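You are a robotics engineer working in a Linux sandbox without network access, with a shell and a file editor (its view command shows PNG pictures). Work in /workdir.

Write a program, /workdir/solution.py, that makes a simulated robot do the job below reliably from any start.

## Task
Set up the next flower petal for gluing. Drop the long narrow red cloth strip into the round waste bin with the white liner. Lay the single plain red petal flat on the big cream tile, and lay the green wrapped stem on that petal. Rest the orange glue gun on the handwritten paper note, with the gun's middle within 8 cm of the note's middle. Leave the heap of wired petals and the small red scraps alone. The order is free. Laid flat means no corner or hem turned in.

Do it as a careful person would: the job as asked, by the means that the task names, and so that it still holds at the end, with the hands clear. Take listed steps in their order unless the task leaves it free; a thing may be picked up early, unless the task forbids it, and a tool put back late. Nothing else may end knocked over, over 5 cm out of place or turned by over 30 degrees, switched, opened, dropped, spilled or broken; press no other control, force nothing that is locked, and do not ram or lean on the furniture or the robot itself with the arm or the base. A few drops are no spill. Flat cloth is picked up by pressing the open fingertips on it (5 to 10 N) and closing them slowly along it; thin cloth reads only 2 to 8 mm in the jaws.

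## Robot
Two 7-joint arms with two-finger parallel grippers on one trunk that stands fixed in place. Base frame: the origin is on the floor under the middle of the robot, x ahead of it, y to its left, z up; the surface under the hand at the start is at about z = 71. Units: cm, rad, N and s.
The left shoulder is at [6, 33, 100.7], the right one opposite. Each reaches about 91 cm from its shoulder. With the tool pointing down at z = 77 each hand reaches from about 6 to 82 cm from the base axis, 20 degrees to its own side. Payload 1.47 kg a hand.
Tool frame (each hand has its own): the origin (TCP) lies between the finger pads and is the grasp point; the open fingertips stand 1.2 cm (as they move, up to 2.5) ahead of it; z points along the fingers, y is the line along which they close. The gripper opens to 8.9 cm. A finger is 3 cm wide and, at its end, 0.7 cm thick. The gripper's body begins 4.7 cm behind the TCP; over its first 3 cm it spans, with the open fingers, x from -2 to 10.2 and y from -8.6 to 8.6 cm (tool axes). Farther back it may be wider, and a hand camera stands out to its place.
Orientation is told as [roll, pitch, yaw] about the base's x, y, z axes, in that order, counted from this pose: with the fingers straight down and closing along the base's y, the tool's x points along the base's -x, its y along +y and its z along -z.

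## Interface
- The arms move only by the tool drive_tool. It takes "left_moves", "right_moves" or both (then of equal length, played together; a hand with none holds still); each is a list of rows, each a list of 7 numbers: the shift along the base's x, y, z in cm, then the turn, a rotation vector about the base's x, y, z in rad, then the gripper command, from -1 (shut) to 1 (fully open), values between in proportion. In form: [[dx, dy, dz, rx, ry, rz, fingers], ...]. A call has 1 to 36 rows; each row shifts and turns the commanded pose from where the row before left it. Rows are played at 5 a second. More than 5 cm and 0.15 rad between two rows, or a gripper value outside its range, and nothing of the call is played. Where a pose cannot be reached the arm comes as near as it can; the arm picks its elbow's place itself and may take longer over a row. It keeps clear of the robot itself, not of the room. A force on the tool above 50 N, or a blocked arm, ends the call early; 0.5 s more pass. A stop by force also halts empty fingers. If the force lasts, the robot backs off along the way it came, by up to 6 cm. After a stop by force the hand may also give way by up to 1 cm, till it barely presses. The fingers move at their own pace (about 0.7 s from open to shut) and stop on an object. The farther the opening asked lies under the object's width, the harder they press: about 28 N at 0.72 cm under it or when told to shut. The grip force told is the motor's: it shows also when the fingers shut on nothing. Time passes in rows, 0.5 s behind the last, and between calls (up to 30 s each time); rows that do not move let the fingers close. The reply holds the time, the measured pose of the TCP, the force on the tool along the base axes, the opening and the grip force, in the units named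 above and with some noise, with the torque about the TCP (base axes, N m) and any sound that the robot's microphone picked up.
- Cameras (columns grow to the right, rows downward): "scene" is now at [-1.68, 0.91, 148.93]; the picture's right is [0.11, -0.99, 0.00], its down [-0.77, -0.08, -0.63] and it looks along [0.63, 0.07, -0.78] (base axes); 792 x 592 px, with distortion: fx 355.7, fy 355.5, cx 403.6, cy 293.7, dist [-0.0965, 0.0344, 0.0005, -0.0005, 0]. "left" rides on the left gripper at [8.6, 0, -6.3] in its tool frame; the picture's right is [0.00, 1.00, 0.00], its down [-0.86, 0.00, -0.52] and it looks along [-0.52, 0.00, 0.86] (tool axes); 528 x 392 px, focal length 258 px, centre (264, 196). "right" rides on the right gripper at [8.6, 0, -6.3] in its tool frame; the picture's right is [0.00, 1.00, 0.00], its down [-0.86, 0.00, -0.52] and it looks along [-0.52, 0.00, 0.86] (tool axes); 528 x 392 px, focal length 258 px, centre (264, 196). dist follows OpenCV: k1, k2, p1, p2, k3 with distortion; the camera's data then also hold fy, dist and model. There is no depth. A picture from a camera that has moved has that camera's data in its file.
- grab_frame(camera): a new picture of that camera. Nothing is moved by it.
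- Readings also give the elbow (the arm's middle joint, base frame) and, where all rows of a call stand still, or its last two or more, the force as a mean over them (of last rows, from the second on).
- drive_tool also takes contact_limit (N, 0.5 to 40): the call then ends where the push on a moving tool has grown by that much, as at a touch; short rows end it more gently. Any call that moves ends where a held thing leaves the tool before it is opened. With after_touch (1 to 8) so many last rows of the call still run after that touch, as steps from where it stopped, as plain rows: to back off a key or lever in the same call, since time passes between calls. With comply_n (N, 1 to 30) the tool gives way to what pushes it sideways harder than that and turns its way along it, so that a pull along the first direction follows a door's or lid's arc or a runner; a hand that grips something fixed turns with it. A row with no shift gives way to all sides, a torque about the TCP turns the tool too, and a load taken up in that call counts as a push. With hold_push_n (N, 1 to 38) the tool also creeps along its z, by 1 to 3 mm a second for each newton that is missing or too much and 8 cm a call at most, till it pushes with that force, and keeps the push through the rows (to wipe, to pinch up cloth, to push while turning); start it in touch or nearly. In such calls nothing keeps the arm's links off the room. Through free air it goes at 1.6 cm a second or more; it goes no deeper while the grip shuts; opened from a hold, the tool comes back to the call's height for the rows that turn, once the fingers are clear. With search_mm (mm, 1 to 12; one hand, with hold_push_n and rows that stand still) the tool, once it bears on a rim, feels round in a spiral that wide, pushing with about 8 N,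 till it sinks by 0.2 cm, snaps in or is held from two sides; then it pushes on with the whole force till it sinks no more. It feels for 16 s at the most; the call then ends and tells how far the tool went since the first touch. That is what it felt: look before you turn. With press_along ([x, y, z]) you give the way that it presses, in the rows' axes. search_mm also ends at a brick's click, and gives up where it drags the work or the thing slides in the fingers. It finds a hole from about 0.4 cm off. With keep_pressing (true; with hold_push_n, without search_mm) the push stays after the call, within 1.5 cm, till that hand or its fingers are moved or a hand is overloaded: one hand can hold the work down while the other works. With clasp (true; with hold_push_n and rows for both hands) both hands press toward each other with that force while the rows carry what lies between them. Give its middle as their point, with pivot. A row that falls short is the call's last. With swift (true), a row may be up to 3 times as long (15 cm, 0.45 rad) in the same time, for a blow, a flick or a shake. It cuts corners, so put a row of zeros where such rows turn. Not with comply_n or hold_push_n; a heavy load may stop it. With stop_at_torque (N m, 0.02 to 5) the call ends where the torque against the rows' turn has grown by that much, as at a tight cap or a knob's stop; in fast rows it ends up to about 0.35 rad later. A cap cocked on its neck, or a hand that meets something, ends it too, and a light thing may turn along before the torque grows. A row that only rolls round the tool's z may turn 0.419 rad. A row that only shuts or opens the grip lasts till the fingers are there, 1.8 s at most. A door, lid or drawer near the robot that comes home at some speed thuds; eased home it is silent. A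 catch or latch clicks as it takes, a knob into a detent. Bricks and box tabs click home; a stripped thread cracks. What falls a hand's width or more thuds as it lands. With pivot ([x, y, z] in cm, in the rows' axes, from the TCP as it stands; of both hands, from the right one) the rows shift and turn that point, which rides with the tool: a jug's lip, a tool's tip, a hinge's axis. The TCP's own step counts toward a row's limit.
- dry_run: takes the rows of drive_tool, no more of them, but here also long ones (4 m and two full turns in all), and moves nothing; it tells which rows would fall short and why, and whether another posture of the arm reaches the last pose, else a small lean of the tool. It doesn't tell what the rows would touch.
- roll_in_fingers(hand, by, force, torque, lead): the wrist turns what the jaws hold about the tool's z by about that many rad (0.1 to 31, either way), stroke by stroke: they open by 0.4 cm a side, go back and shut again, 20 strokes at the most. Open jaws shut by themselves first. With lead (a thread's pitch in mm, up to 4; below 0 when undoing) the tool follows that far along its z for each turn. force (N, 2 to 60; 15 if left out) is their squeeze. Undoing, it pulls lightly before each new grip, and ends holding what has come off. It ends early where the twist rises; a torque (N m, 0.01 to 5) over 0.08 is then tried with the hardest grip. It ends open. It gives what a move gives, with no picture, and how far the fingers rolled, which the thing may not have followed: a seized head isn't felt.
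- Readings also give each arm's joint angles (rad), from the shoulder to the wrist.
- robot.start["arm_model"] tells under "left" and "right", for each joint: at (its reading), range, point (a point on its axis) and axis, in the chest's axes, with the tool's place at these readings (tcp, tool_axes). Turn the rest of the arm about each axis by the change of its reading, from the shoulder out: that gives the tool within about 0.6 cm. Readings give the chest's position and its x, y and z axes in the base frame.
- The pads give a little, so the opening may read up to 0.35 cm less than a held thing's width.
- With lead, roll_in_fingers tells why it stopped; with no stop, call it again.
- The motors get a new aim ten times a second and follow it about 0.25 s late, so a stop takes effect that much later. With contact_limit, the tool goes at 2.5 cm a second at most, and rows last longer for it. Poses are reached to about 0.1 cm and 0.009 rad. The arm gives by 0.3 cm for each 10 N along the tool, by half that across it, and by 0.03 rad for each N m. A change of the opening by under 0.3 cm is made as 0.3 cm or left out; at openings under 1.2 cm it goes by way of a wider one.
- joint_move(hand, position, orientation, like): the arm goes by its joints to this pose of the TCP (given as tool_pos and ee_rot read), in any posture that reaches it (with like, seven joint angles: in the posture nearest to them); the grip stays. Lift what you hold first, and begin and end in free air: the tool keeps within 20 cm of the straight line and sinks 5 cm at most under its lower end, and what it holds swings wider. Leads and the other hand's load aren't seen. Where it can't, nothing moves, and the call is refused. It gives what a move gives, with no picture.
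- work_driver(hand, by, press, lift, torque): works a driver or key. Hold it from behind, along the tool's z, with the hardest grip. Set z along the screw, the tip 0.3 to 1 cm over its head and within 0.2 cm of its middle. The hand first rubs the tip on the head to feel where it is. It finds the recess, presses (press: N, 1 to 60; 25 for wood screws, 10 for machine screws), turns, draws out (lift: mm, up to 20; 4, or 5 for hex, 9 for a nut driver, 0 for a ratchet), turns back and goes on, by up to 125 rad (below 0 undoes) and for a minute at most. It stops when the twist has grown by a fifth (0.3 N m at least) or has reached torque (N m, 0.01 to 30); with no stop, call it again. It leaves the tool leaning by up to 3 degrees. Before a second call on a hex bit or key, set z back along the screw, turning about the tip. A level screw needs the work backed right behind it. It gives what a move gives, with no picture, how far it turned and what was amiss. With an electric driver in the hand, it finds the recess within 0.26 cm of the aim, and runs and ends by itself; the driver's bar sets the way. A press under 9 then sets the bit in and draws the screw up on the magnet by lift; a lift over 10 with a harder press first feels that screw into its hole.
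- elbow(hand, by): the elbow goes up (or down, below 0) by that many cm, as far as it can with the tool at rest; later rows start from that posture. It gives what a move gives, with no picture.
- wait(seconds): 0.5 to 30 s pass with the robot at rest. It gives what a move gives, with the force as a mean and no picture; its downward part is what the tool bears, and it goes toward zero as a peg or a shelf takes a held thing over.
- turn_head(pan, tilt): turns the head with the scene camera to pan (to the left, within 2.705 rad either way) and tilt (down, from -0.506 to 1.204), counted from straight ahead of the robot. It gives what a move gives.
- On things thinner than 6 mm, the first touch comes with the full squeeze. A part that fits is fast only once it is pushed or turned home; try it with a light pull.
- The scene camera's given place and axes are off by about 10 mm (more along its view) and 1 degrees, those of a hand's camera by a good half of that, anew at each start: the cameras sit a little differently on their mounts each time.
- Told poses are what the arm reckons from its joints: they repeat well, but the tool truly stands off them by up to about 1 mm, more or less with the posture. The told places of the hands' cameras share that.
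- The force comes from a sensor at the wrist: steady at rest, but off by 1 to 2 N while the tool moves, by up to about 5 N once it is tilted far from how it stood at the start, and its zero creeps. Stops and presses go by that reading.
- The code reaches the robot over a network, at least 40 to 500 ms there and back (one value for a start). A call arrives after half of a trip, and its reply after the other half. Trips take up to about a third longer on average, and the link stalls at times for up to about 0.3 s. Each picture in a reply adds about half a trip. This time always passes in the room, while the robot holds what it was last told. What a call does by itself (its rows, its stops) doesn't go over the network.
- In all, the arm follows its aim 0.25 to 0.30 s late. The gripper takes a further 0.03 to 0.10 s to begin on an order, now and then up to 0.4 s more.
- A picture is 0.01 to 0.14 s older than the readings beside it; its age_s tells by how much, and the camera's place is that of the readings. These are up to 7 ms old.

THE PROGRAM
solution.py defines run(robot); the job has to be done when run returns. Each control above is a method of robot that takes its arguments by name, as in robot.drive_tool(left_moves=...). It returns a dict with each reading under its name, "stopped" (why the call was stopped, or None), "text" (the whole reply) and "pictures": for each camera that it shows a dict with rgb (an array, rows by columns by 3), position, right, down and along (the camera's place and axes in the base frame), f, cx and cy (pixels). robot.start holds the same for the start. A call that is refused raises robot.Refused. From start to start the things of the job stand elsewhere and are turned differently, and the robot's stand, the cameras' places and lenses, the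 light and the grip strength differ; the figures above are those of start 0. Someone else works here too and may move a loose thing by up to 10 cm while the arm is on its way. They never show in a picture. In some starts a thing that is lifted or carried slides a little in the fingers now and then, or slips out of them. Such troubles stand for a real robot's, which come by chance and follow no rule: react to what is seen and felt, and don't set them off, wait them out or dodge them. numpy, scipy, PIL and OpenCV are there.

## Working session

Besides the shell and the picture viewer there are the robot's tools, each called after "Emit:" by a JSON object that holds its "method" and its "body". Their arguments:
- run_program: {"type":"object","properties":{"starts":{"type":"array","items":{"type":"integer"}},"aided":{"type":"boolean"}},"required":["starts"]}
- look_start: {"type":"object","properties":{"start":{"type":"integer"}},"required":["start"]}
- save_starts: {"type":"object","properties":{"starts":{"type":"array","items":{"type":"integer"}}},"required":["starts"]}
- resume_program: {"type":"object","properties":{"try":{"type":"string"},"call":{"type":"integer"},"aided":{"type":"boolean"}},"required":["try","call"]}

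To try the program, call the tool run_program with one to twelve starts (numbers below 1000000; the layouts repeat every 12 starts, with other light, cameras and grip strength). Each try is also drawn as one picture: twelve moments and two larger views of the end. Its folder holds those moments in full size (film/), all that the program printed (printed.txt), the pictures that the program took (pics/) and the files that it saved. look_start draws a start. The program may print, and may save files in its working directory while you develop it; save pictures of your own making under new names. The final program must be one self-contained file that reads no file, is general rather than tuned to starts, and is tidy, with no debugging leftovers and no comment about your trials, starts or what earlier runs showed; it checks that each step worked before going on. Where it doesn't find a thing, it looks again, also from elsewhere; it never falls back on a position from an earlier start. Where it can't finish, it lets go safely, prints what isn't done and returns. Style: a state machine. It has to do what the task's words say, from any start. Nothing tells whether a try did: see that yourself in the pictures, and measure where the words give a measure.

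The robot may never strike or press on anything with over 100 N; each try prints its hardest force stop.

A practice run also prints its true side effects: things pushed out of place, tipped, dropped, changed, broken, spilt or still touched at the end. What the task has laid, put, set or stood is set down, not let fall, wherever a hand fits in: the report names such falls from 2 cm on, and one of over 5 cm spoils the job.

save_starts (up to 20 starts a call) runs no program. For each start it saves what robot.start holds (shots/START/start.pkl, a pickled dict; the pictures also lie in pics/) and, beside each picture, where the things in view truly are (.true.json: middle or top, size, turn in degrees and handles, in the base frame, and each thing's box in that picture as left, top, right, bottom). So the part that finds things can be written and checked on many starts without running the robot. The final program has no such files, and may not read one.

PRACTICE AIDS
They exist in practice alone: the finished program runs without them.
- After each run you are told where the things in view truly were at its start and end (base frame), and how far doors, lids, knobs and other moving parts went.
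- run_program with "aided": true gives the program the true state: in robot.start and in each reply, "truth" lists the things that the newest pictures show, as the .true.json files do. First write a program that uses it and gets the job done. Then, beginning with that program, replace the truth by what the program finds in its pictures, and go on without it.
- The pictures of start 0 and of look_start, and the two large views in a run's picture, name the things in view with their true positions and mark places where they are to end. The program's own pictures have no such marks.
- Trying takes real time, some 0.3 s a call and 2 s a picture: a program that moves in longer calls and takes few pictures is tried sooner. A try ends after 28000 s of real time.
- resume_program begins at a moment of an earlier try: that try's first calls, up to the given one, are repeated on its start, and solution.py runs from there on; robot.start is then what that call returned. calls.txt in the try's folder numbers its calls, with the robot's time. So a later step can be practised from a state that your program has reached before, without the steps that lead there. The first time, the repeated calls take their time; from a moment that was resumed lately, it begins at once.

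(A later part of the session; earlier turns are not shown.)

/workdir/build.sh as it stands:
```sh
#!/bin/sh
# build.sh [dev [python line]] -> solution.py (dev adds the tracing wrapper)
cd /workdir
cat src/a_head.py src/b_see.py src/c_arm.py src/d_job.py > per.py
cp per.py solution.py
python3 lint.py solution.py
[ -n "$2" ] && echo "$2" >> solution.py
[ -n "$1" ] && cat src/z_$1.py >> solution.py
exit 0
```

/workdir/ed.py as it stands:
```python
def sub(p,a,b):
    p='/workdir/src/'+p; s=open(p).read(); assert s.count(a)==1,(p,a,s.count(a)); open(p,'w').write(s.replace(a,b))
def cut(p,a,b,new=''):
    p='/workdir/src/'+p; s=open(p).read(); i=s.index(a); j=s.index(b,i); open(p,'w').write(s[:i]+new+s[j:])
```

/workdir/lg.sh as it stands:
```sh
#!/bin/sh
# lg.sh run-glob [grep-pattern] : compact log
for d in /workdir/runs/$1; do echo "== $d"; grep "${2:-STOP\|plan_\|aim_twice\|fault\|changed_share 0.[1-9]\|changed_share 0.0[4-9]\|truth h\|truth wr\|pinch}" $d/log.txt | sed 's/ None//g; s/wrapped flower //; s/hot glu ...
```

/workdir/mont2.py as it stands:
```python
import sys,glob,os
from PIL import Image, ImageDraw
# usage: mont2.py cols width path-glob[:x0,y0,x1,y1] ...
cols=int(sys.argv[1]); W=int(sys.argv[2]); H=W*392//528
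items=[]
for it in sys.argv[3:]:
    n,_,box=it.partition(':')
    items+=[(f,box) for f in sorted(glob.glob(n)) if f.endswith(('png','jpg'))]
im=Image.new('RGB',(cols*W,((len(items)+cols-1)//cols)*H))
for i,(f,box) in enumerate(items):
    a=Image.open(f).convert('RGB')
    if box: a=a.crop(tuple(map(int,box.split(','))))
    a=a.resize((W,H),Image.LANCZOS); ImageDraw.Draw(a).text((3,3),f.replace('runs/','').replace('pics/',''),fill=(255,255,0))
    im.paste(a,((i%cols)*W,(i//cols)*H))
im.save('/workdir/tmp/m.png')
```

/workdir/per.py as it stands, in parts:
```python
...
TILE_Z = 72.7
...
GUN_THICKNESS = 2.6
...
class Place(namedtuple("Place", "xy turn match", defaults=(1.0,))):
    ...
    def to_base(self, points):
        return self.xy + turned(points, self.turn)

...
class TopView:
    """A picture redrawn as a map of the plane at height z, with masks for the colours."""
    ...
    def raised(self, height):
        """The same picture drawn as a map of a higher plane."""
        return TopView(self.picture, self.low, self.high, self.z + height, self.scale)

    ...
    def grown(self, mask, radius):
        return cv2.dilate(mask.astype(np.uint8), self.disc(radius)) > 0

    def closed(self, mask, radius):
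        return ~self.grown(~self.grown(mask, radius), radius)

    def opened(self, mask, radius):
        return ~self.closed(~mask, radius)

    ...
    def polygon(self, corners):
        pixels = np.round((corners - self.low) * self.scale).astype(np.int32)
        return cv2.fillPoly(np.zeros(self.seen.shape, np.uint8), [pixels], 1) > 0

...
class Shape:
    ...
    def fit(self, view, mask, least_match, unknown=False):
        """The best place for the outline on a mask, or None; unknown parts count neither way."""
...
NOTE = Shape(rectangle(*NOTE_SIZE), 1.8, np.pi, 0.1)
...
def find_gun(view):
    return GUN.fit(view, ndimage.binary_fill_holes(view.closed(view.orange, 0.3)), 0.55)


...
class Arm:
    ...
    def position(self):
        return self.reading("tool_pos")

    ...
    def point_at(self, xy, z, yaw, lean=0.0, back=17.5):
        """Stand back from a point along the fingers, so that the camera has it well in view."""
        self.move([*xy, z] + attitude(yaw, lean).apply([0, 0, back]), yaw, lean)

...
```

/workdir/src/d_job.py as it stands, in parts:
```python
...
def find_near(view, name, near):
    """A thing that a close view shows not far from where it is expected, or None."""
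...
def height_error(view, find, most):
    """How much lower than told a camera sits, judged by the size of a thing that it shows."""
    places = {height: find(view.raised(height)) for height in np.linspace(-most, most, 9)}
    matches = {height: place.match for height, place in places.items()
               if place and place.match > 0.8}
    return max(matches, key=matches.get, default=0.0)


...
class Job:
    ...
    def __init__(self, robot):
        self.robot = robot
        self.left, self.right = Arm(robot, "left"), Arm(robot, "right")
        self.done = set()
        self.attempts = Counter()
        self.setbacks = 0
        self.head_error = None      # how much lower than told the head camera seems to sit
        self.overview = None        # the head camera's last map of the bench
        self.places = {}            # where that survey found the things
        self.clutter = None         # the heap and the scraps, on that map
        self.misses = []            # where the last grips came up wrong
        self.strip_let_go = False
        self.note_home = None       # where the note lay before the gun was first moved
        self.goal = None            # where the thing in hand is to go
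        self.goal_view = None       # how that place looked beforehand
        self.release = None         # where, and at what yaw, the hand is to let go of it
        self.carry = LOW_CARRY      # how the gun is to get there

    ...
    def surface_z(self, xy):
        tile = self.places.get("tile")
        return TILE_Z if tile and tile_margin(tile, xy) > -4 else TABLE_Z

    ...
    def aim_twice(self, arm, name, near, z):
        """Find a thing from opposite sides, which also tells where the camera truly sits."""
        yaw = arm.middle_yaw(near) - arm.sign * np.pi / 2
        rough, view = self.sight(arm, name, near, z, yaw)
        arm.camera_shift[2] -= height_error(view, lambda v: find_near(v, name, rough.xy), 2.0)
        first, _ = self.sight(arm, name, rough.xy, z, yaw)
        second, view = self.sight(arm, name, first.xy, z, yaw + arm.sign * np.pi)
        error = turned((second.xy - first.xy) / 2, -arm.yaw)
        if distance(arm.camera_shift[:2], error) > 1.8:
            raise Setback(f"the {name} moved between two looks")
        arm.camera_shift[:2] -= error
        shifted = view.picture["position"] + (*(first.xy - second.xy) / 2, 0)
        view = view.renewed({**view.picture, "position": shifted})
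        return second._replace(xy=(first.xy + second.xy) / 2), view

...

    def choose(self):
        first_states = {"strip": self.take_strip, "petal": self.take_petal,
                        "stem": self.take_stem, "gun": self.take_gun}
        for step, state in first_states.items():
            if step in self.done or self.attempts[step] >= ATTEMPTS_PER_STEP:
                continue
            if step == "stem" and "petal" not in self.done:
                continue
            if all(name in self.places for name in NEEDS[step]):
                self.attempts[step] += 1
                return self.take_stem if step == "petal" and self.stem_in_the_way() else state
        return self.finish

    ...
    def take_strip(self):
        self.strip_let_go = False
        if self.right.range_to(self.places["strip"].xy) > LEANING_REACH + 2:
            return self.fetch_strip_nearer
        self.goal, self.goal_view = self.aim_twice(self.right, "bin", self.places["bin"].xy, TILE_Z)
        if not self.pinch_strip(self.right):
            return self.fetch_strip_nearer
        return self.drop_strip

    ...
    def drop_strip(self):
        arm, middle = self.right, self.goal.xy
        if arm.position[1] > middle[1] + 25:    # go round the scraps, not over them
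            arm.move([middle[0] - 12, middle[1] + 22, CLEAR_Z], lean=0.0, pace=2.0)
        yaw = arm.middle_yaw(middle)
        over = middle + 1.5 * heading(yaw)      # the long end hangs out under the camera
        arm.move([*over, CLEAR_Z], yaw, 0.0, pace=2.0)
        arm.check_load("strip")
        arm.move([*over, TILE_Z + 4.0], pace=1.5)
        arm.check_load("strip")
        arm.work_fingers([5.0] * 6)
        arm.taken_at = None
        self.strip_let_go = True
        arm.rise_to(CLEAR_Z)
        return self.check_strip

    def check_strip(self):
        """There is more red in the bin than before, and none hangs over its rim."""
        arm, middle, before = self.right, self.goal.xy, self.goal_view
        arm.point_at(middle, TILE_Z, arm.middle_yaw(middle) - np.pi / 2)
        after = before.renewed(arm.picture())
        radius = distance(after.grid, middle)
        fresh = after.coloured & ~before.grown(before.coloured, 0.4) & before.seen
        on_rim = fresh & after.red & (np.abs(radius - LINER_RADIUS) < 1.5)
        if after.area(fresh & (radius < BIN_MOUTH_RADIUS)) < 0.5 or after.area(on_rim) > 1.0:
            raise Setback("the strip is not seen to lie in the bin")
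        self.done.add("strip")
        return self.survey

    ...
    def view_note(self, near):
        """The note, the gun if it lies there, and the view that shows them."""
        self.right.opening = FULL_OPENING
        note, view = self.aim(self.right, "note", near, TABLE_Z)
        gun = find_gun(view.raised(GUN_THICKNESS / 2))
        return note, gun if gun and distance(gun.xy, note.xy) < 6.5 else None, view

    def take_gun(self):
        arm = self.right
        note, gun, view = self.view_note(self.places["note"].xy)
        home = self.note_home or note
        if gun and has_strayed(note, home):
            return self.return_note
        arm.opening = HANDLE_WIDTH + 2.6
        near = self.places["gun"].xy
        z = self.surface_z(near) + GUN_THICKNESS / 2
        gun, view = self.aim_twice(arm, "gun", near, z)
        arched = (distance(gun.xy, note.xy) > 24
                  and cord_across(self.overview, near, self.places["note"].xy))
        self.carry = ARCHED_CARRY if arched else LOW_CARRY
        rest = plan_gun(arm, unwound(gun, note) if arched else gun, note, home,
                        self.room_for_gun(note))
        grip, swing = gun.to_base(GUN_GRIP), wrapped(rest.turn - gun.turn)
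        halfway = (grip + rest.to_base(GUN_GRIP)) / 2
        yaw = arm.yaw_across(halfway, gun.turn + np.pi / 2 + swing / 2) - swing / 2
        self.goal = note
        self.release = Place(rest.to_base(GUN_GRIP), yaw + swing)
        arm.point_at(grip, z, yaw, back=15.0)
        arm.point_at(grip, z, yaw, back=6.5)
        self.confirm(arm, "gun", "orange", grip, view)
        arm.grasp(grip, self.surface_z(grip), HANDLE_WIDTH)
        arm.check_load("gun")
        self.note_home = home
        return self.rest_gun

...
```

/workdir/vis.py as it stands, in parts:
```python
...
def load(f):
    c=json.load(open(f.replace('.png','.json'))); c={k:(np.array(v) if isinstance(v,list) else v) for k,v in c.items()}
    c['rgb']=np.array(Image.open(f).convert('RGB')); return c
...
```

Emit:
{"method": "run_program", "body": {"starts": [2,5,7,9], "aided": true}}

```text
start 2: the program ran to its end; ended at 533 s after 244 calls; force stops 0; side effects: none; picture: runs/036_start2/film.png
truly, at the start (base frame, cm): cloth strip middle [74.1, 18.2, 72.9], its own corners [[82.2, 21.2, 72.9], [65.6, 16.8, 72.8], [66.0, 15.4, 72.7], [82.6, 19.7, 72.8]], 100% lying open; waste bin middle [66.2, -24.2, 61.8], turned -90.0 degrees; plain petal middle [35.9, 35.0, 71.2], its own corners [[29.2, 39.7, 71.0], [26.7, 32.0, 71.0], [40.8, 28.3, 71.0], [43.0, 39.8, 71.0]], 100% lying open; work tile top [78.8, 27.0, 72.7], turned -90.0 degrees; wrapped flower stem middle [35.0, 19.0, 72.0], turned 0.0 degrees; hot glue gun middle [45.5, 4.6, 72.3], turned 71.0 degrees; handwritten note middle [36.0, -25.0, 71.0], its own corners [[27.5, -15.5, 71.0], [29.5, -34.5, 71.0], [44.7, -35.6, 71.0], [42.7, -14.5, 71.0]], 100% lying open; glue gun switch middle [43.0, 0.9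, 73.7], turned to 12.0 degrees (shut -12.0, open 12.0); glue stick in the gun middle [45.0, -10.1, 72.3], slid to 0.0 (shut 0.0, open 9.0); glue gun trigger middle [46.2, 3.0, 72.3], turned to -0.0 degrees (shut 0.0, open 22.0); glue gun cord middle [61.0, -6.2, 72.8]; cloth offcut middle [67.2, -4.2, 72.1], its own corners [[66.1, -5.8, 72.0], [68.4, -4.2, 72.1], [68.3, -2.7, 72.0], [66.0, -4.3, 72.0]], 100% lying open; cloth offcut middle [67.5, -2.1, 72.1], its own corners [[66.0, -2.9, 72.0], [68.8, -2.5, 72.1], [68.9, -1.2, 72.0], [66.1, -1.7, 72.0]], 100% lying open; cloth offcut middle [67.9, -10.9, 72.1], its own corners [[66.1, -11.7, 72.0], [69.6, -11.2, 72.0], [69.7, -10.1, 72.0], [66.2, -10.5, 72.0]], 100% lying open; cloth offcut middle [69.3, -5.1, 72.1], its own corners [[68.1, -5.4, 72.1], [70.6, -6.5, 72.2], [70.5, -4.9, 72.2], [68.0, -3.7, 72.0]], 100% lying open; cloth offcut middle [69.3, -7.4, 72.1], its own corners [[68.6, -8.3, 72.0], [70.9, -7.5, 72.1], [70.0, -6.5, 72.1], [67.8, -7.4, 72.0]], 100% lying open
truly, at the end (base frame, cm): cloth strip middle [64.5, -25.8, 53.8], its own corners [[71.8, -28.7, 52.1], [59.2, -24.0, 59.1], [59.3, -23.3, 58.9], [72.2, -27.2, 52.1]], 88% lying open; waste bin middle [66.2, -24.2, 61.8], turned -90.0 degrees; plain petal middle [71.3, 33.3, 73.2], its own corners [[63.5, 31.2, 72.8], [67.7, 24.4, 72.7], [79.5, 33.0, 73.9], [72.3, 41.7, 73.9]], 100% lying open; work tile top [78.8, 27.0, 72.7], turned -90.0 degrees; wrapped flower stem middle [70.1, 35.1, 73.8], turned 49.0 degrees; hot glue gun middle [36.1, -19.3, 72.3], turned 102.0 degrees; handwritten note middle [35.4, -22.8, 71.0], its own corners [[26.8, -13.4, 71.0], [29.0, -32.4, 71.0], [44.3, -33.3, 71.0], [42.0, -12.2, 71.0]], 100% lying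 open; glue stick in the gun middle [43.2, -32.1, 72.4], slid to 0.0 (shut 0.0, open 9.0); glue gun switch middle [35.8, -23.8, 73.7], turned to 12.0 degrees (shut -12.0, open 12.0); glue gun trigger middle [37.5, -20.3, 72.4], turned to -0.0 degrees (shut 0.0, open 22.0); stem wire middle [64.0, 50.6, 72.1], turned -7.0 degrees; stem wire middle [65.3, 48.2, 72.1], turned -4.0 degrees; stem wire middle [63.9, 50.9, 72.1], turned -7.0 degrees; stem wire middle [65.0, 49.1, 72.1], turned -5.0 degrees; stem wire middle [65.3, 48.8, 72.1], turned -5.0 degrees; stem wire middle [64.2, 51.2, 72.1], turned -7.0 degrees
truly, parts that move: glue gun switch turns from -12 (shut) to 12 (open) degrees: 12 at the start, 12 to 12 on the way, 12 at the end; glue stick in the gun slides from 0 (shut) to 90 (open) mm: 0 at the start, 0 to 0 on the way, 0 at the end; glue gun trigger turns from 0 (shut) to 22 (open) degrees: -0 at the start, -0 to -0 on the way, -0 at the end
Setback in drop_strip: the right hand did not arrive (emulated slip of strip at [56.26, -7.31, 88.04])
Setback in lay_petal: the left hand did not arrive (emulated slip of petal at [48.95, 34.93, 83.46])
Setback in lay_stem: the left hand did not arrive (emulated slip of stem at [59.64, 29.45, 77.98])
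Setback in rest_gun: the right hand did not arrive (emulated slip of gun at [40.95, 1.84, 93.21])
Setback in check_gun: the note is not where it was
Setback in take_gun: the note is not where it was
Setback in take_gun: the note is not where it was
Setback in take_gun: the note is not where it was
Setback in take_gun: the note is not where it was
Setback in take_gun: the note is not where it was
Setback in take_gun: the note is not where it was
Done: drop the strip into the bin
Done: lay the petal flat on the tile
Done: lay the stem on the petal
NOT DONE: rest the glue gun on the note

start 5: the program ran to its end; ended at 481 s after 194 calls; force stops 0; side effects: none; picture: runs/036_start5/film.png
truly, at the start (base frame, cm): cloth strip middle [74.1, 8.2, 72.9], its own corners [[82.2, 11.2, 72.9], [65.6, 6.8, 72.8], [66.0, 5.4, 72.7], [82.6, 9.7, 72.8]], 100% lying open; waste bin middle [66.2, -34.2, 61.8], turned -90.0 degrees; plain petal middle [35.9, 25.0, 71.2], its own corners [[29.2, 29.7, 71.0], [26.7, 22.0, 71.0], [40.8, 18.3, 71.0], [43.0, 29.8, 71.0]], 100% lying open; work tile top [78.8, 17.0, 72.7], turned -90.0 degrees; wrapped flower stem middle [46.8, 27.2, 72.0], turned -86.0 degrees; hot glue gun middle [28.7, -18.8, 72.3], turned -77.0 degrees; handwritten note middle [36.0, -35.0, 71.0], its own corners [[27.4, -25.5, 71.0], [29.4, -44.5, 71.0], [44.7, -45.6, 71.0], [42.7, -24.5, 71.0]], 100% lying open; glue gun switch middle [28.9, -14.4, 73.7], turned to 12.0 degrees (shut -12.0, open 12.0); stem wire middle [65.3, 38.2, 72.1], turned -4.0 degrees; stem wire middle [65.0, 39.1, 72.1], turned -5.0 degrees; stem wire middle [65.3, 38.8, 72.1], turned -5.0 degrees; stem wire middle [66.1, 37.9, 72.1], turned -4.0 degrees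; glue gun trigger middle [27.2, -17.8, 72.3], turned to -0.0 degrees (shut 0.0, open 22.0); stem wire middle [64.0, 40.6, 72.1], turned -7.0 degrees; stem wire middle [66.1, 38.5, 72.1], turned -4.0 degrees; stem wire middle [63.9, 40.9, 72.1], turned -7.0 degrees
truly, at the end (base frame, cm): cloth strip middle [66.0, -30.9, 53.9], its own corners [[60.7, -29.4, 58.8], [73.3, -32.6, 53.6], [72.9, -34.0, 53.4], [60.3, -30.8, 58.5]], 84% lying open; waste bin middle [66.2, -34.2, 61.8], turned -90.0 degrees; plain petal middle [72.8, 22.7, 72.9], its own corners [[65.6, 18.8, 72.7], [71.4, 13.1, 72.7], [80.9, 24.2, 73.3], [71.7, 31.2, 73.2]], 100% lying open; work tile top [78.8, 17.0, 72.7], turned -90.0 degrees; wrapped flower stem middle [74.6, 22.4, 73.8], turned 62.0 degrees; hot glue gun middle [36.0, -30.9, 72.3], turned -67.0 degrees; handwritten note middle [36.0, -35.1, 71.0], its own corners [[27.4, -25.6, 71.0], [29.5, -44.6, 71.0], [44.7, -45.6, 71.0], [42.6, -24.5, 71.0]], 100% lying open; glue gun switch middle [35.4, -26.5, 73.7], turned to 12.0 degrees (shut -12.0, open 12.0); glue gun trigger middle [34.4, -30.2, 72.4], turned to -0.0 degrees (shut 0.0, open 22.0); stem wire middle [63.9, 40.9, 72.1], turned -7.0 degrees; stem wire middle [64.0, 40.6, 72.1], turned -7.0 degrees; stem wire middle [64.2, 41.2, 72.1], turned -7.0 degrees; glue stick in the gun middle [26.6, -19.7, 72.4], slid to 0.0 (shut 0.0, open 9.0); stem wire middle [65.0, 39.1, 72.1], turned -5.0 degrees; stem wire middle [65.0, 40.3, 72.1], turned -7.0 degrees; stem wire middle [65.0, 40.0, 72.1], turned -6.0 degrees
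truly, parts that move: glue gun switch turns from -12 (shut) to 12 (open) degrees: 12 at the start, 12 to 12 on the way, 12 at the end; glue gun trigger turns from 0 (shut) to 22 (open) degrees: -0 at the start, -0 to -0 on the way, -0 at the end; glue stick in the gun slides from 0 (shut) to 90 (open) mm: 0 at the start, 0 to 0 on the way, 0 at the end
Setback in drop_strip: the right hand did not arrive (emulated slip of strip at [57.82, -20.81, 87.92])
Setback in lay_petal: the left hand did not arrive (emulated slip of petal at [58.96, 25.9, 83.62])
Setback in rest_gun: the right hand did not arrive (emulated slip of gun at [32.19, -16.66, 77.26])
Done: drop the strip into the bin
Done: lay the petal flat on the tile
Done: lay the stem on the petal
Done: rest the glue gun on the note

start 7: the program ran to its end; ended at 579 s after 239 calls; force stops 0; side effects: none; picture: runs/036_start7/film.png
truly, at the start (base frame, cm): cloth strip middle [74.1, 8.3, 72.9], its own corners [[82.2, 11.2, 72.9], [65.6, 6.8, 72.8], [66.0, 5.4, 72.7], [82.6, 9.7, 72.8]], 100% lying open; waste bin middle [66.2, -34.2, 61.8], turned -90.0 degrees; plain petal middle [35.9, 25.0, 71.2], its own corners [[29.2, 29.7, 71.0], [26.7, 22.0, 71.0], [40.8, 18.3, 71.0], [43.0, 29.8, 71.0]], 100% lying open; work tile top [78.8, 17.0, 72.7], turned -90.0 degrees; wrapped flower stem middle [35.0, 9.0, 72.0], turned 0.0 degrees; hot glue gun middle [33.5, -5.7, 72.3], turned -63.0 degrees; handwritten note middle [36.0, -35.0, 71.0], its own corners [[27.5, -25.5, 71.0], [29.4, -44.5, 71.0], [44.7, -45.6, 71.0], [42.7, -24.5, 71.0]], 100% lying open; glue gun switch middle [32.6, -1.3, 73.7], turned to 12.0 degrees (shut -12.0, open 12.0); glue gun trigger middle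 [31.8, -5.1, 72.3], turned to -0.0 degrees (shut 0.0, open 22.0); glue gun cord middle [64.1, -2.9, 73.8]; stem wire middle [65.3, 38.2, 72.1], turned -4.0 degrees; stem wire middle [65.0, 39.1, 72.1], turned -5.0 degrees; stem wire middle [64.0, 40.6, 72.1], turned -7.0 degrees; stem wire middle [65.3, 38.8, 72.1], turned -5.0 degrees; stem wire middle [63.9, 40.9, 72.1], turned -7.0 degrees; stem wire middle [66.1, 37.9, 72.1], turned -4.0 degrees
truly, at the end (base frame, cm): cloth strip middle [63.7, -36.0, 54.2], its own corners [[62.3, -28.8, 52.5], [68.7, -39.9, 58.0], [67.7, -40.2, 59.0], [61.4, -29.0, 53.6]], 75% lying open; waste bin middle [66.2, -34.2, 61.8], turned -90.0 degrees; plain petal middle [76.3, 22.7, 73.1], its own corners [[70.2, 17.3, 72.7], [77.1, 13.1, 72.7], [83.9, 26.0, 74.0], [73.5, 30.7, 73.6]], 100% lying open; work tile top [78.8, 17.0, 72.7], turned -90.0 degrees; wrapped flower stem middle [73.4, 22.8, 73.8], turned 62.0 degrees; hot glue gun middle [40.7, -34.3, 72.3], turned 11.0 degrees; handwritten note middle [36.0, -35.0, 71.0], its own corners [[27.5, -25.5, 71.0], [29.5, -44.6, 71.0], [44.8, -45.5, 71.0], [42.7, -24.5, 71.0]], 100% lying open; glue gun switch middle [36.3, -34.0, 73.7], turned to 12.0 degrees (shut -12.0, open 12.0); glue gun trigger middle [39.7, -35.8, 72.4], turned to -0.0 degrees (shut 0.0, open 22.0); glue stick in the gun middle [27.8, -41.3, 72.4], slid to 0.0 (shut 0.0, open 9.0); stem wire middle [63.9, 40.9, 72.1], turned -7.0 degrees; stem wire middle [64.0, 40.6, 72.1], turned -7.0 degrees; stem wire middle [64.2, 41.2, 72.1], turned -7.0 degrees; stem wire middle [65.0, 39.1, 72.1], turned -5.0 degrees; stem wire middle [65.0, 40.3, 72.1], turned -7.0 degrees; stem wire middle [65.0, 40.0, 72.1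], turned -6.0 degrees
truly, parts that move: glue gun switch turns from -12 (shut) to 12 (open) degrees: 12 at the start, 12 to 12 on the way, 12 at the end; glue gun trigger turns from 0 (shut) to 22 (open) degrees: -0 at the start, -0 to -0 on the way, -0 at the end; glue stick in the gun slides from 0 (shut) to 90 (open) mm: 0 at the start, 0 to 0 on the way, 0 at the end
Setback in drop_strip: the right hand did not arrive (emulated slip of strip at [58.71, -22.46, 88.04])
Setback in lay_petal: the left hand did not arrive (emulated slip of petal at [61.04, 25.72, 83.64])
Setback in take_stem: the left hand did not arrive (emulated slip of stem at [28.87, 8.63, 88.87])
Setback in rest_gun: the right hand did not arrive (emulated slip of gun at [34.58, -1.71, 77.29])
Setback in check_gun: the gun is not near the note's middle
Done: drop the strip into the bin
Done: lay the petal flat on the tile
Done: lay the stem on the petal
Done: rest the glue gun on the note

start 9: the program ran to its end; ended at 616 s after 302 calls; force stops 0; side effects: none; picture: runs/036_start9/film.png
truly, at the start (base frame, cm): cloth strip middle [69.1, 18.2, 72.9], its own corners [[77.2, 21.2, 72.9], [60.6, 16.8, 72.8], [61.0, 15.4, 72.7], [77.6, 19.7, 72.8]], 100% lying open; waste bin middle [61.2, -24.2, 61.8], turned -90.0 degrees; plain petal middle [30.9, 35.0, 71.2], its own corners [[24.2, 39.7, 71.0], [21.7, 32.0, 71.0], [35.8, 28.3, 71.0], [38.0, 39.8, 71.0]], 100% lying open; work tile top [73.8, 27.0, 72.7], turned -90.0 degrees; wrapped flower stem middle [23.4, 13.8, 72.0], turned 76.0 degrees; hot glue gun middle [44.7, 8.1, 72.4], turned 13.0 degrees; handwritten note middle [31.0, -25.0, 71.0], its own corners [[22.5, -15.5, 71.0], [24.4,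 -34.5, 71.0], [39.7, -35.6, 71.0], [37.7, -14.5, 71.0]], 100% lying open; stem wire middle [60.3, 48.2, 72.1], turned -4.0 degrees; stem wire middle [61.1, 47.9, 72.1], turned -4.0 degrees; stem wire middle [60.3, 48.8, 72.1], turned -5.0 degrees; stem wire middle [60.0, 49.1, 72.1], turned -5.0 degrees; stem wire middle [61.1, 48.5, 72.1], turned -4.0 degrees; stem wire middle [60.6, 49.4, 72.1], turned -6.0 degrees; stem wire middle [60.6, 49.7, 72.1], turned -6.0 degrees; stem wire middle [60.0, 50.0, 72.1], turned -6.0 degrees; stem wire middle [59.0, 50.6, 72.1], turned -7.0 degrees
truly, at the end (base frame, cm): cloth strip middle [59.1, -26.0, 52.6], its own corners [[56.3, -19.2, 51.8], [65.6, -29.5, 51.8], [65.8, -29.3, 53.3], [56.3, -19.2, 53.3]], 47% lying open; waste bin middle [61.2, -24.2, 61.8], turned -90.0 degrees; plain petal middle [68.7, 33.3, 72.8], its own corners [[61.9, 37.9, 72.7], [59.5, 30.2, 72.7], [73.7, 26.7, 72.7], [75.7, 38.1, 73.1]], 100% lying open; work tile top [73.8, 27.0, 72.7], turned -90.0 degrees; wrapped flower stem middle [68.2, 31.7, 73.8], turned 180.0 degrees; hot glue gun middle [31.6, -20.6, 72.3], turned 102.0 degrees; handwritten note middle [30.6, -24.5, 71.0], its own corners [[21.6, -15.4, 71.0], [24.5, -34.3, 71.0], [39.8, -34.6, 71.0], [36.8, -13.6, 71.0]], 100% lying open; glue stick in the gun middle [38.7, -33.4, 72.4], slid to 0.0 (shut 0.0, open 9.0); glue gun switch middle [31.3, -25.0, 73.7], turned to 12.0 degrees (shut -12.0, open 12.0); glue gun trigger middle [33.0, -21.6, 72.4], turned to -0.0 degrees (shut 0.0, open 22.0); stem wire middle [60.3, 48.2, 72.1], turned -4.0 degrees; stem wire middle [60.0, 49.1, 72.1], turned -5.0 degrees; stem wire middle [60.3, 48.8, 72.1], turned -5.0 degrees; stem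 wire middle [59.0, 50.6, 72.1], turned -7.0 degrees; stem wire middle [58.9, 50.9, 72.1], turned -7.0 degrees; stem wire middle [61.1, 47.9, 72.1], turned -4.0 degrees
truly, parts that move: glue gun switch turns from -12 (shut) to 12 (open) degrees: 12 at the start, 12 to 12 on the way, 12 at the end; glue gun trigger turns from 0 (shut) to 22 (open) degrees: -0 at the start, -0 to -0 on the way, -0 at the end; glue stick in the gun slides from 0 (shut) to 90 (open) mm: -0 at the start, -0 to -0 on the way, 0 at the end
Setback in drop_strip: the right hand did not arrive (emulated slip of strip at [56.98, -19.64, 88.01])
Setback in lay_petal: the left hand did not arrive (emulated slip of petal at [46.28, 34.38, 83.55])
Setback in lay_stem: the left hand did not arrive (emulated slip of stem at [49.24, 25.12, 78.04])
Setback in rest_gun: the right hand did not arrive (emulated slip of gun at [34.81, -7.73, 92.13])
NOT DONE: drop the strip into the bin
Done: lay the petal flat on the tile
Done: lay the stem on the petal
Done: rest the glue gun on the note
```

```bash
cd /workdir; ./lg.sh '036_start2' | tail -48; ls runs/036_start2/pics/*_right.png | tail -10; python3 mont2.py 3 528 $(ls runs/036_start2/pics/*_right.png | tail -8 | head -3)
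```

```text
== /workdir/runs/036_start2
11 aim_twice bin=[65.8,-24.2] 2 m0.85 err[-0.4,0.0] shift[0.3,-0.09,0.0]
19 pinch right p[69.5,17.0,75.6] yaw-2.67 lean0.58 gap0.15 gf5.7 F[-0.9,-3.9,6.9]
22    STOP emulated slip of strip at [56.26,-7.31,88.04]
33 aim_twice bin=[65.8,-24.2] 4 m0.85 err[-0.4,0.0] shift[0.32,-0.1,0.5]
41 pinch right p[49.8,-8.0,73.5] yaw-3.25 lean0.00 gap0.15 gf22.2 F[-0.5,-1.3,5.9]
53 plan_petal [72.8,31.9] turn45 margin14.0
60 aim_twice petal=[35.5,35.2] -2 m0.94 err[-0.4,0.2] shift[0.38,-0.77,-0.5]
60 plan_petal_grip [3.5,-0.0]
67 pinch left p[39.2,35.2,73.6] yaw3.12 lean0.00 gap0.32 gf2.6 F[-1.5,1.6,7.7]
69    STOP emulated slip of petal at [48.95,34.93,83.46]
76 plan_petal [72.8,32.3] turn45 margin14.0
83 aim_twice petal=[46.3,34.0] 8 m0.63 err[-0.5,0.1] shift[0.72,-0.82,-0.5]
83 plan_petal_grip [3.5,0.0]
90 pinch left p[49.9,34.4,73.6] yaw3.28 lean0.00 gap0.36 gf2.7 F[-0.6,0.8,7.3]
110 petal_fault missing[0.3,0.0,0.0] red220 true open 1.0 top 74.7
115 petal_fault missing[0.4,0.0,0.0] red216 true open 1.0 top 74.7
117 plan_stem_grip along0.0 endNone
124  T stem [35.0,19.2,72.0] -> [35.0,19.2,76.1] 0.0 1
125  T stem [35.0,19.2,76.1] -> [59.6,29.8,73.8] 35.0 20
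125    STOP emulated slip of stem at [59.64,29.45,77.98]
132 petal_fault missing[0.2,0.0,0.0] red206 true open 1.0 top 73.9
134 plan_stem_grip along0.0 endNone
142  T stem [59.5,30.1,73.7] -> [59.5,30.1,76.1] 34.0 28
143  T stem [59.5,30.1,76.1] -> [71.1,34.1,76.1] 49.0 28
145  T stem [71.1,34.1,76.1] -> [71.2,34.1,73.8] 49.0 28
150 petal_fault missing[0.0,0.0,0.0] red183 true open 1.0 top 74.8
162 aim_twice gun=[45.4,4.9] 72 m0.92 err[-0.1,0.3] shift[0.4,-0.09,-1.5]
162 plan_gun stray[0.0,0.0] 0 [35.5,-20.5] off[0.0,4.5] swing20 tip[46.0,-41.8]
169  T gun [45.7,4.8,72.3] -> [45.7,4.8,88.3] 69.0 0
169  T note [36.0,-25.0,71.0] -> [35.7,-24.0,71.0] 1 1.0 71.0
170  T gun [45.7,4.8,88.3] -> [45.7,5.7,72.3] 62.0 0
170    STOP emulated slip of gun at [40.95,1.84,93.21]
183 aim_twice gun=[45.6,6.1] 63 m0.89 err[-0.1,0.4] shift[0.57,-0.09,-2.0]
183 plan_gun stray[0.1,1.1] 1 [35.6,-19.4] off[0.0,4.5] swing21 tip[45.7,-40.8]
190  T gun [46.0,5.9,72.3] -> [45.9,5.8,88.2] 60.0 0
190  T note [35.7,-23.9,71.0] -> [35.4,-22.8,71.0] 0 1.0 71.0
191  T gun [45.9,5.8,88.2] -> [45.9,5.8,92.3] 60.0 0
192  T gun [45.9,5.8,92.3] -> [42.0,-1.2,92.3] 88.0 1
193  T gun [42.0,-1.2,92.3] -> [38.8,-8.1,89.3] 102.0 0
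194  T gun [38.8,-8.1,89.3] -> [37.5,-13.7,83.2] 102.0 1
195  T gun [37.5,-13.7,83.2] -> [36.0,-19.3,76.8] 102.0 1
196  T gun [36.0,-19.3,76.8] -> [36.0,-19.4,74.0] 102.0 1
197  T gun [36.0,-19.4,74.0] -> [36.1,-19.3,72.3] 102.0 0
runs/036_start2/pics/221_right.png
runs/036_start2/pics/224_right.png
runs/036_start2/pics/228_right.png
runs/036_start2/pics/247_right.png
runs/036_start2/pics/252_right.png
runs/036_start2/pics/257_right.png
runs/036_start2/pics/262_right.png
runs/036_start2/pics/267_right.png
runs/036_start2/pics/272_right.png
runs/036_start2/pics/277_right.png
```

View /workdir/tmp/m.png

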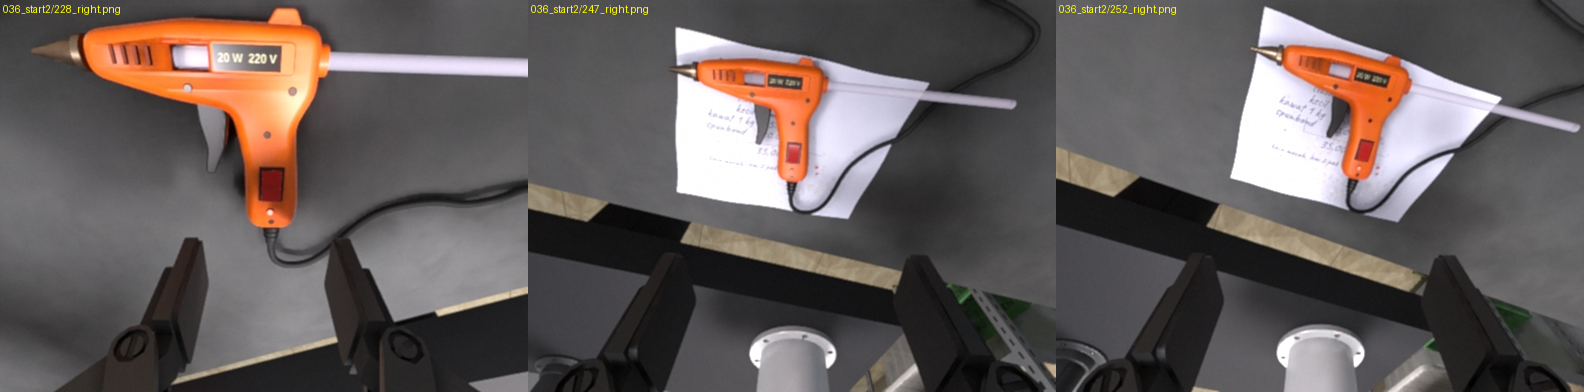

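```bash
cd /workdir; cat vis.py | head -30; grep -h "aim_twice" runs/03[3-6]_*/log.txt | sed 's/.*aim_twice //' | awk '{print $1, $NF, $(NF-1), $(NF-2)}' | head -5; for r in runs/03[56]_*; do echo $r $(grep -h "aim_twice" $r/log.txt | sed 's/.*aim_twice \([a-z]*\)=.*shift\[.*, \(.*\)\]/\1:\2/'); done
cat > t_note.py <<'E'
from per import *
from vis import load
from PIL import Image
import sys
p=load('runs/036_start2/pics/247_right.png'); near=np.array([35.4,-22.8]); ims=[]
for dz in (1,0.5,0,-0.5,-1,-1.5,-2):
    q={**p,'position':np.array(p['position'])+(0,0,dz)}
    v=TopView(q,near-23,near+23,71,8)
    paper = v.opened(v.closed(v.pale, 0.4), 0.7)
    f=NOTE.fit(v, paper, 0.0, unknown=v.grown(v.orange, 0.8))
    print(dz,f)
    if dz in (0,-2): ims+= [np.clip(v.rgb,0,255).astype('u1'), np.dstack([paper*255,v.pale*255,v.polygon(f.to_base(NOTE.outline))*255]).astype('u1')]
Image.fromarray(np.hstack(ims)).save('tmp/m.png')
E
python3 t_note.py
```

```text
import numpy as np, cv2, json
from PIL import Image
def load(f):
    c=json.load(open(f.replace('.png','.json'))); c={k:(np.array(v) if isinstance(v,list) else v) for k,v in c.items()}
    c['rgb']=np.array(Image.open(f).convert('RGB')); return c
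def project(c,P):
    d=P-c['position']; z=d@c['along']; x=d@c['right']/z; y=d@c['down']/z
    if 'dist' in c:
        k1,k2,p1,p2,k3=c['dist']; r=x*x+y*y; s=1+r*(k1+r*(k2+r*k3))
        x,y=x*s+2*p1*x*y+p2*(r+2*x*x), y*s+p1*(r+2*y*y)+2*p2*x*y
    return c['cx']+c['f']*x, c['cy']+c.get('fy',c['f'])*y
gun=[36.2, -1.0] 0.41, shift[0.19,
gun=[31.1, -1.5] -0.21, shift[0.29,
gun=[41.0, -1.0] 0.47, shift[0.59,
gun=[45.1, -2.0] 0.12, shift[0.66,
gun=[31.1, -1.5] -0.21, shift[0.29,
runs/035_start0 gun:-1.0
runs/035_start10 gun:-1.5
runs/035_start11 gun:-1.5
runs/035_start2 gun:-2.0
runs/035_start3 gun:-1.0
runs/035_start6 gun:-2.0
runs/035_start9 gun:-1.5
runs/036_start2 bin:0.0 bin:0.5 petal:-0.5 petal:-0.5 gun:-1.5 gun:-2.0
runs/036_start5 bin:0.5 bin:0.5 petal:-0.5 petal:1.0 gun:-1.0 gun:-0.5
runs/036_start7 bin:1.5 bin:1.0 petal:0.0 petal:0.0 gun:0.0 gun:0.0 gun:0.5
runs/036_start9 bin:0.0 petal:1.0 petal:1.0 gun:-1.5 gun:-2.0
1 Place(xy=array([ 34.99111918, -22.61042687]), turn=np.float64(1.662268651047853), match=np.float64(0.7576156714400747))
0.5 Place(xy=array([ 35.20264925, -22.71596218]), turn=np.float64(1.6682630882304803), match=np.float64(0.80986934576655))
0 Place(xy=array([ 35.39106353, -22.81085539]), turn=np.float64(1.6697833313621198), match=np.float64(0.8447514416808162))
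-0.5 Place(xy=array([ 35.58566872, -22.87770168]), turn=np.float64(1.669209249365573), match=np.float64(0.8335907220790001))
-1 Place(xy=array([ 35.7986855 , -22.95433666]), turn=np.float64(1.6689589547640322), match=np.float64(0.7609560512318505))
-1.5 Place(xy=array([ 36.07862911, -23.02333552]), turn=np.float64(1.677281839971478), match=np.float64(0.6667272258083599))
-2 Place(xy=array([ 36.39353924, -23.10121306]), turn=np.float64(1.7007537166924314), match=np.float64(0.5730848993385648))
```

View /workdir/tmp/m.png

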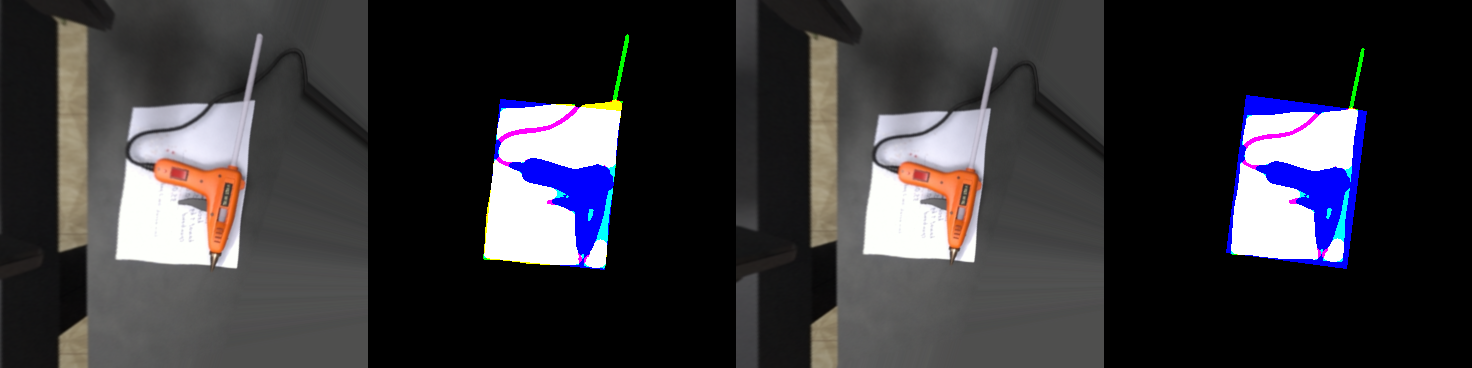

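```bash
cd /workdir; python3 - <<'E'
from ed import sub
sub("d_job.py","find_gun(view.raised(GUN_THICKNESS / 2))","find_gun(view.raised(GUN_THICKNESS))")
sub("d_job.py","z = self.surface_z(near) + GUN_THICKNESS / 2","z = self.surface_z(near) + GUN_THICKNESS")
sub("d_job.py","""        arm.point_at(grip, z, yaw, back=15.0)
        arm.point_at(grip, z, yaw, back=6.5)""","""        arm.point_at(grip, z, yaw, back=14.0)
        arm.point_at(grip, z, yaw, back=5.2)""")
sub("d_job.py","""        arm.camera_shift[2] -= height_error(view, lambda v: find_near(v, name, rough.xy), 2.0)
""","""        lower = height_error(view, lambda raised: find_near(raised, name, rough.xy), 2.0)
        arm.camera_shift[2] = np.clip(arm.camera_shift[2] - lower, -1.5, 1.5)
""")
sub("d_job.py","""        self.strip_let_go = False
        self.note_home""","""        self.empty_bin = None       # its place and a view of it, until it is looked into again
        self.strip_let_go = False
        self.note_home""")
sub("d_job.py","""        self.goal, self.goal_view = self.aim_twice(self.right, "bin", self.places["bin"].xy, TILE_Z)
""","""        self.empty_bin = self.aim_twice(self.right, "bin", self.places["bin"].xy, TILE_Z)
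""")
sub("d_job.py","""        arm, middle = self.right, self.goal.xy
        if arm.position[1]""","""        arm, middle = self.right, self.empty_bin[0].xy
        if arm.position[1]""")
sub("d_job.py","""        arm, middle, before = self.right, self.goal.xy, self.goal_view
        arm.point_at(middle, TILE_Z""","""        (place, before), self.empty_bin = self.empty_bin, None
        arm, middle = self.right, place.xy
        arm.point_at(middle, TILE_Z""")
sub("d_job.py","""    def choose(self):
""","""    def choose(self):
        if self.empty_bin and "strip" not in self.places:
            return self.check_strip             # it may have slipped into the bin
""")
E
sed -n 278,308p src/d_job.py; ./build.sh dev '_SLIPS={"strip":(8,55),"petal":(6,48),"stem":(8,40),"gun":(4,40)}; _SEED=7'
```

```text
    def locate(self, view, names, clutter=None):
        clutter = np.zeros_like(view.seen) if clutter is None else clutter
        finders = {**FINDERS, "strip": lambda view: self.find_strip(view, clutter),
                   "petal": lambda view: find_petal(view, clutter)}
        for name in names:
            place = finders[name](view)
            if place and place.match >= self.places.get(name, place).match:
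                self.places[name] = place
        alike = [name for name in ("bin", "note") if name in self.places]
        if len(alike) == 2 and distance(self.places["bin"].xy, self.places["note"].xy) < 10:
            del self.places[min(alike, key=lambda name: self.places[name].match)]

    def note_clutter(self):
        """Remember the red cloth that is neither the strip nor the petal."""
        view = self.overview
        strip = find_whole_strip(view, view.red)
        if self.clutter is None and strip and "petal" in self.places:
            petal = view.polygon(self.places["petal"].to_base(PETAL.outline))
            self.clutter = view.grown(view.red & ~strip.mask & ~view.grown(petal, 1.5), 1.0)

    def surface_z(self, xy):
        tile = self.places.get("tile")
        return TILE_Z if tile and tile_margin(tile, xy) > -4 else TABLE_Z

    def identify(self, view, name, near):
        place = find_near(view, name, near)
        if place is None:
            raise Setback(f"the {name} is not where it was")
        return place

unused local contour in __init__
unused globals []
unused methods []
long lines []
```

Emit:
{"method": "run_program", "body": {"starts": [2,9], "aided": true}}

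```text
start 2: the program ran to its end; ended at 560 s after 262 calls; force stops 0; side effects: none; picture: runs/037_start2/film.png
truly, at the start (base frame, cm): cloth strip middle [74.1, 18.2, 72.9], its own corners [[82.2, 21.2, 72.9], [65.6, 16.8, 72.8], [66.0, 15.4, 72.7], [82.6, 19.7, 72.8]], 100% lying open; waste bin middle [66.2, -24.2, 61.8], turned -90.0 degrees; plain petal middle [35.9, 35.0, 71.2], its own corners [[29.2, 39.7, 71.0], [26.7, 32.0, 71.0], [40.8, 28.3, 71.0], [43.0, 39.8, 71.0]], 100% lying open; work tile top [78.8, 27.0, 72.7], turned -90.0 degrees; wrapped flower stem middle [35.0, 19.0, 72.0], turned 0.0 degrees; hot glue gun middle [45.5, 4.6, 72.3], turned 71.0 degrees; handwritten note middle [36.0, -25.0, 71.0], its own corners [[27.5, -15.5, 71.0], [29.5, -34.5, 71.0], [44.7, -35.6, 71.0], [42.7, -14.5, 71.0]], 100% lying open; glue gun switch middle [43.0, 0.9, 73.7], turned to 12.0 degrees (shut -12.0, open 12.0); glue stick in the gun middle [45.0, -10.1, 72.3], slid to 0.0 (shut 0.0, open 9.0); glue gun trigger middle [46.2, 3.0, 72.3], turned to -0.0 degrees (shut 0.0, open 22.0); glue gun cord middle [61.0, -6.2, 72.8]; cloth offcut middle [67.2, -4.2, 72.1], its own corners [[66.1, -5.8, 72.0], [68.4, -4.2, 72.1], [68.3, -2.7, 72.0], [66.0, -4.3, 72.0]], 100% lying open; cloth offcut middle [67.5, -2.1, 72.1], its own corners [[66.0, -2.9, 72.0], [68.8, -2.5, 72.1], [68.9, -1.2, 72.0], [66.1, -1.7, 72.0]], 100% lying open; cloth offcut middle [67.9, -10.9, 72.1], its own corners [[66.1, -11.7, 72.0], [69.6, -11.2, 72.0], [69.7, -10.1, 72.0], [66.2, -10.5, 72.0]], 100% lying open; cloth offcut middle [69.3, -5.1, 72.1], its own corners [[68.1, -5.4, 72.1], [70.6, -6.5, 72.2], [70.5, -4.9, 72.2], [68.0, -3.7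, 72.0]], 100% lying open; cloth offcut middle [69.3, -7.4, 72.1], its own corners [[68.6, -8.3, 72.0], [70.9, -7.5, 72.1], [70.0, -6.5, 72.1], [67.8, -7.4, 72.0]], 100% lying open
truly, at the end (base frame, cm): cloth strip middle [65.6, -24.9, 53.8], its own corners [[62.1, -29.1, 58.9], [69.3, -18.4, 52.7], [70.5, -19.1, 53.2], [63.4, -29.8, 58.8]], 76% lying open; waste bin middle [66.2, -24.2, 61.8], turned -90.0 degrees; plain petal middle [71.8, 32.5, 73.0], its own corners [[63.8, 30.8, 72.7], [67.8, 23.7, 72.7], [79.9, 31.7, 74.1], [73.1, 40.9, 73.3]], 100% lying open; work tile top [78.8, 27.0, 72.7], turned -90.0 degrees; wrapped flower stem middle [70.6, 34.2, 73.8], turned 47.0 degrees; hot glue gun middle [33.5, -21.8, 72.3], turned 115.0 degrees; handwritten note middle [36.5, -25.2, 71.0], its own corners [[27.3, -16.3, 71.0], [30.5, -35.1, 71.0], [45.9, -35.2, 71.0], [42.4, -14.3, 71.0]], 100% lying open; glue stick in the gun middle [43.4, -32.6, 72.4], slid to 0.0 (shut 0.0, open 9.0); glue gun switch middle [34.2, -26.2, 73.7], turned to 12.0 degrees (shut -12.0, open 12.0); glue gun trigger middle [35.1, -22.5, 72.4], turned to -0.0 degrees (shut 0.0, open 22.0); stem wire middle [64.0, 50.6, 72.1], turned -7.0 degrees; stem wire middle [65.3, 48.2, 72.1], turned -4.0 degrees; stem wire middle [63.9, 50.9, 72.1], turned -7.0 degrees; stem wire middle [65.0, 49.1, 72.1], turned -5.0 degrees; stem wire middle [65.3, 48.8, 72.1], turned -5.0 degrees; stem wire middle [64.2, 51.2, 72.1], turned -7.0 degrees
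truly, parts that move: glue gun switch turns from -12 (shut) to 12 (open) degrees: 12 at the start, 12 to 12 on the way, 12 at the end; glue stick in the gun slides from 0 (shut) to 90 (open) mm: 0 at the start, 0 to 0 on the way, 0 at the end; glue gun trigger turns from 0 (shut) to 22 (open) degrees: -0 at the start, -0 to -0 on the way, -0 at the end
Setback in drop_strip: the right hand did not arrive (emulated slip of strip at [56.26, -7.27, 88.08])
Setback in lay_petal: the left hand did not arrive (emulated slip of petal at [48.94, 34.92, 83.47])
Setback in lay_stem: the left hand did not arrive (emulated slip of stem at [60.74, 28.9, 78.03])
Setback in rest_gun: the right hand did not arrive (emulated slip of gun at [40.88, 1.86, 93.07])
Setback in check_gun: the gun is not near the note's middle
Setback in check_gun: the note has been dragged out of place
Done: drop the strip into the bin
Done: lay the petal flat on the tile
Done: lay the stem on the petal
Done: rest the glue gun on the note

start 9: the program ran to its end; ended at 474 s after 213 calls; force stops 0; side effects: none; picture: runs/037_start9/film.png
truly, at the start (base frame, cm): cloth strip middle [69.1, 18.2, 72.9], its own corners [[77.2, 21.2, 72.9], [60.6, 16.8, 72.8], [61.0, 15.4, 72.7], [77.6, 19.7, 72.8]], 100% lying open; waste bin middle [61.2, -24.2, 61.8], turned -90.0 degrees; plain petal middle [30.9, 35.0, 71.2], its own corners [[24.2, 39.7, 71.0], [21.7, 32.0, 71.0], [35.8, 28.3, 71.0], [38.0, 39.8, 71.0]], 100% lying open; work tile top [73.8, 27.0, 72.7], turned -90.0 degrees; wrapped flower stem middle [23.4, 13.8, 72.0], turned 76.0 degrees; hot glue gun middle [44.7, 8.1, 72.4], turned 13.0 degrees; handwritten note middle [31.0, -25.0, 71.0], its own corners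 [[22.5, -15.5, 71.0], [24.4, -34.5, 71.0], [39.7, -35.6, 71.0], [37.7, -14.5, 71.0]], 100% lying open; stem wire middle [60.3, 48.2, 72.1], turned -4.0 degrees; stem wire middle [61.1, 47.9, 72.1], turned -4.0 degrees; stem wire middle [60.3, 48.8, 72.1], turned -5.0 degrees; stem wire middle [60.0, 49.1, 72.1], turned -5.0 degrees; stem wire middle [61.1, 48.5, 72.1], turned -4.0 degrees; stem wire middle [60.6, 49.4, 72.1], turned -6.0 degrees; stem wire middle [60.6, 49.7, 72.1], turned -6.0 degrees; stem wire middle [60.0, 50.0, 72.1], turned -6.0 degrees; stem wire middle [59.0, 50.6, 72.1], turned -7.0 degrees
truly, at the end (base frame, cm): waste bin middle [61.2, -24.2, 61.8], turned -90.0 degrees; plain petal middle [68.9, 33.0, 73.1], its own corners [[62.6, 38.1, 72.7], [59.5, 30.6, 72.8], [73.4, 26.0, 73.7], [76.2, 37.0, 73.9]], 100% lying open; work tile top [73.8, 27.0, 72.7], turned -90.0 degrees; wrapped flower stem middle [67.9, 31.7, 73.8], turned 176.0 degrees; hot glue gun middle [32.0, -20.7, 72.3], turned 104.0 degrees; handwritten note middle [31.0, -25.0, 71.0], its own corners [[22.5, -15.4, 71.0], [24.5, -34.5, 71.0], [39.7, -35.6, 71.0], [37.7, -14.5, 71.0]], 100% lying open; glue stick in the gun middle [39.5, -33.3, 72.3], slid to 0.0 (shut 0.0, open 9.0); glue gun switch middle [31.8, -25.1, 73.7], turned to 12.0 degrees (shut -12.0, open 12.0); glue gun trigger middle [33.5, -21.7, 72.4], turned to -0.0 degrees (shut 0.0, open 22.0); stem wire middle [60.3, 48.2, 72.1], turned -4.0 degrees; stem wire middle [60.0, 49.1, 72.1], turned -5.0 degrees; stem wire middle [60.3, 48.8, 72.1], turned -5.0 degrees; stem wire middle [59.0, 50.6, 72.1], turned -7.0 degrees; stem wire middle [58.9, 50.9, 72.1], turned -7.0 degrees; stem wire middle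 [61.1, 47.9, 72.1], turned -4.0 degrees; stem wire middle [60.0, 50.0, 72.1], turned -6.0 degrees
truly, parts that move: glue gun switch turns from -12 (shut) to 12 (open) degrees: 12 at the start, 12 to 12 on the way, 12 at the end; glue gun trigger turns from 0 (shut) to 22 (open) degrees: -0 at the start, -0 to -0 on the way, -0 at the end; glue stick in the gun slides from 0 (shut) to 90 (open) mm: -0 at the start, -0 to -0 on the way, 0 at the end
Setback in drop_strip: the right hand did not arrive (emulated slip of strip at [56.89, -19.65, 88.0])
Setback in lay_petal: the left hand did not arrive (emulated slip of petal at [46.29, 34.32, 83.55])
Setback in lay_stem: the left hand did not arrive (emulated slip of stem at [48.59, 24.3, 78.0])
Setback in rest_gun: the right hand did not arrive (emulated slip of gun at [34.79, -7.84, 92.17])
Done: drop the strip into the bin
Done: lay the petal flat on the tile
Done: lay the stem on the petal
Done: rest the glue gun on the note
```

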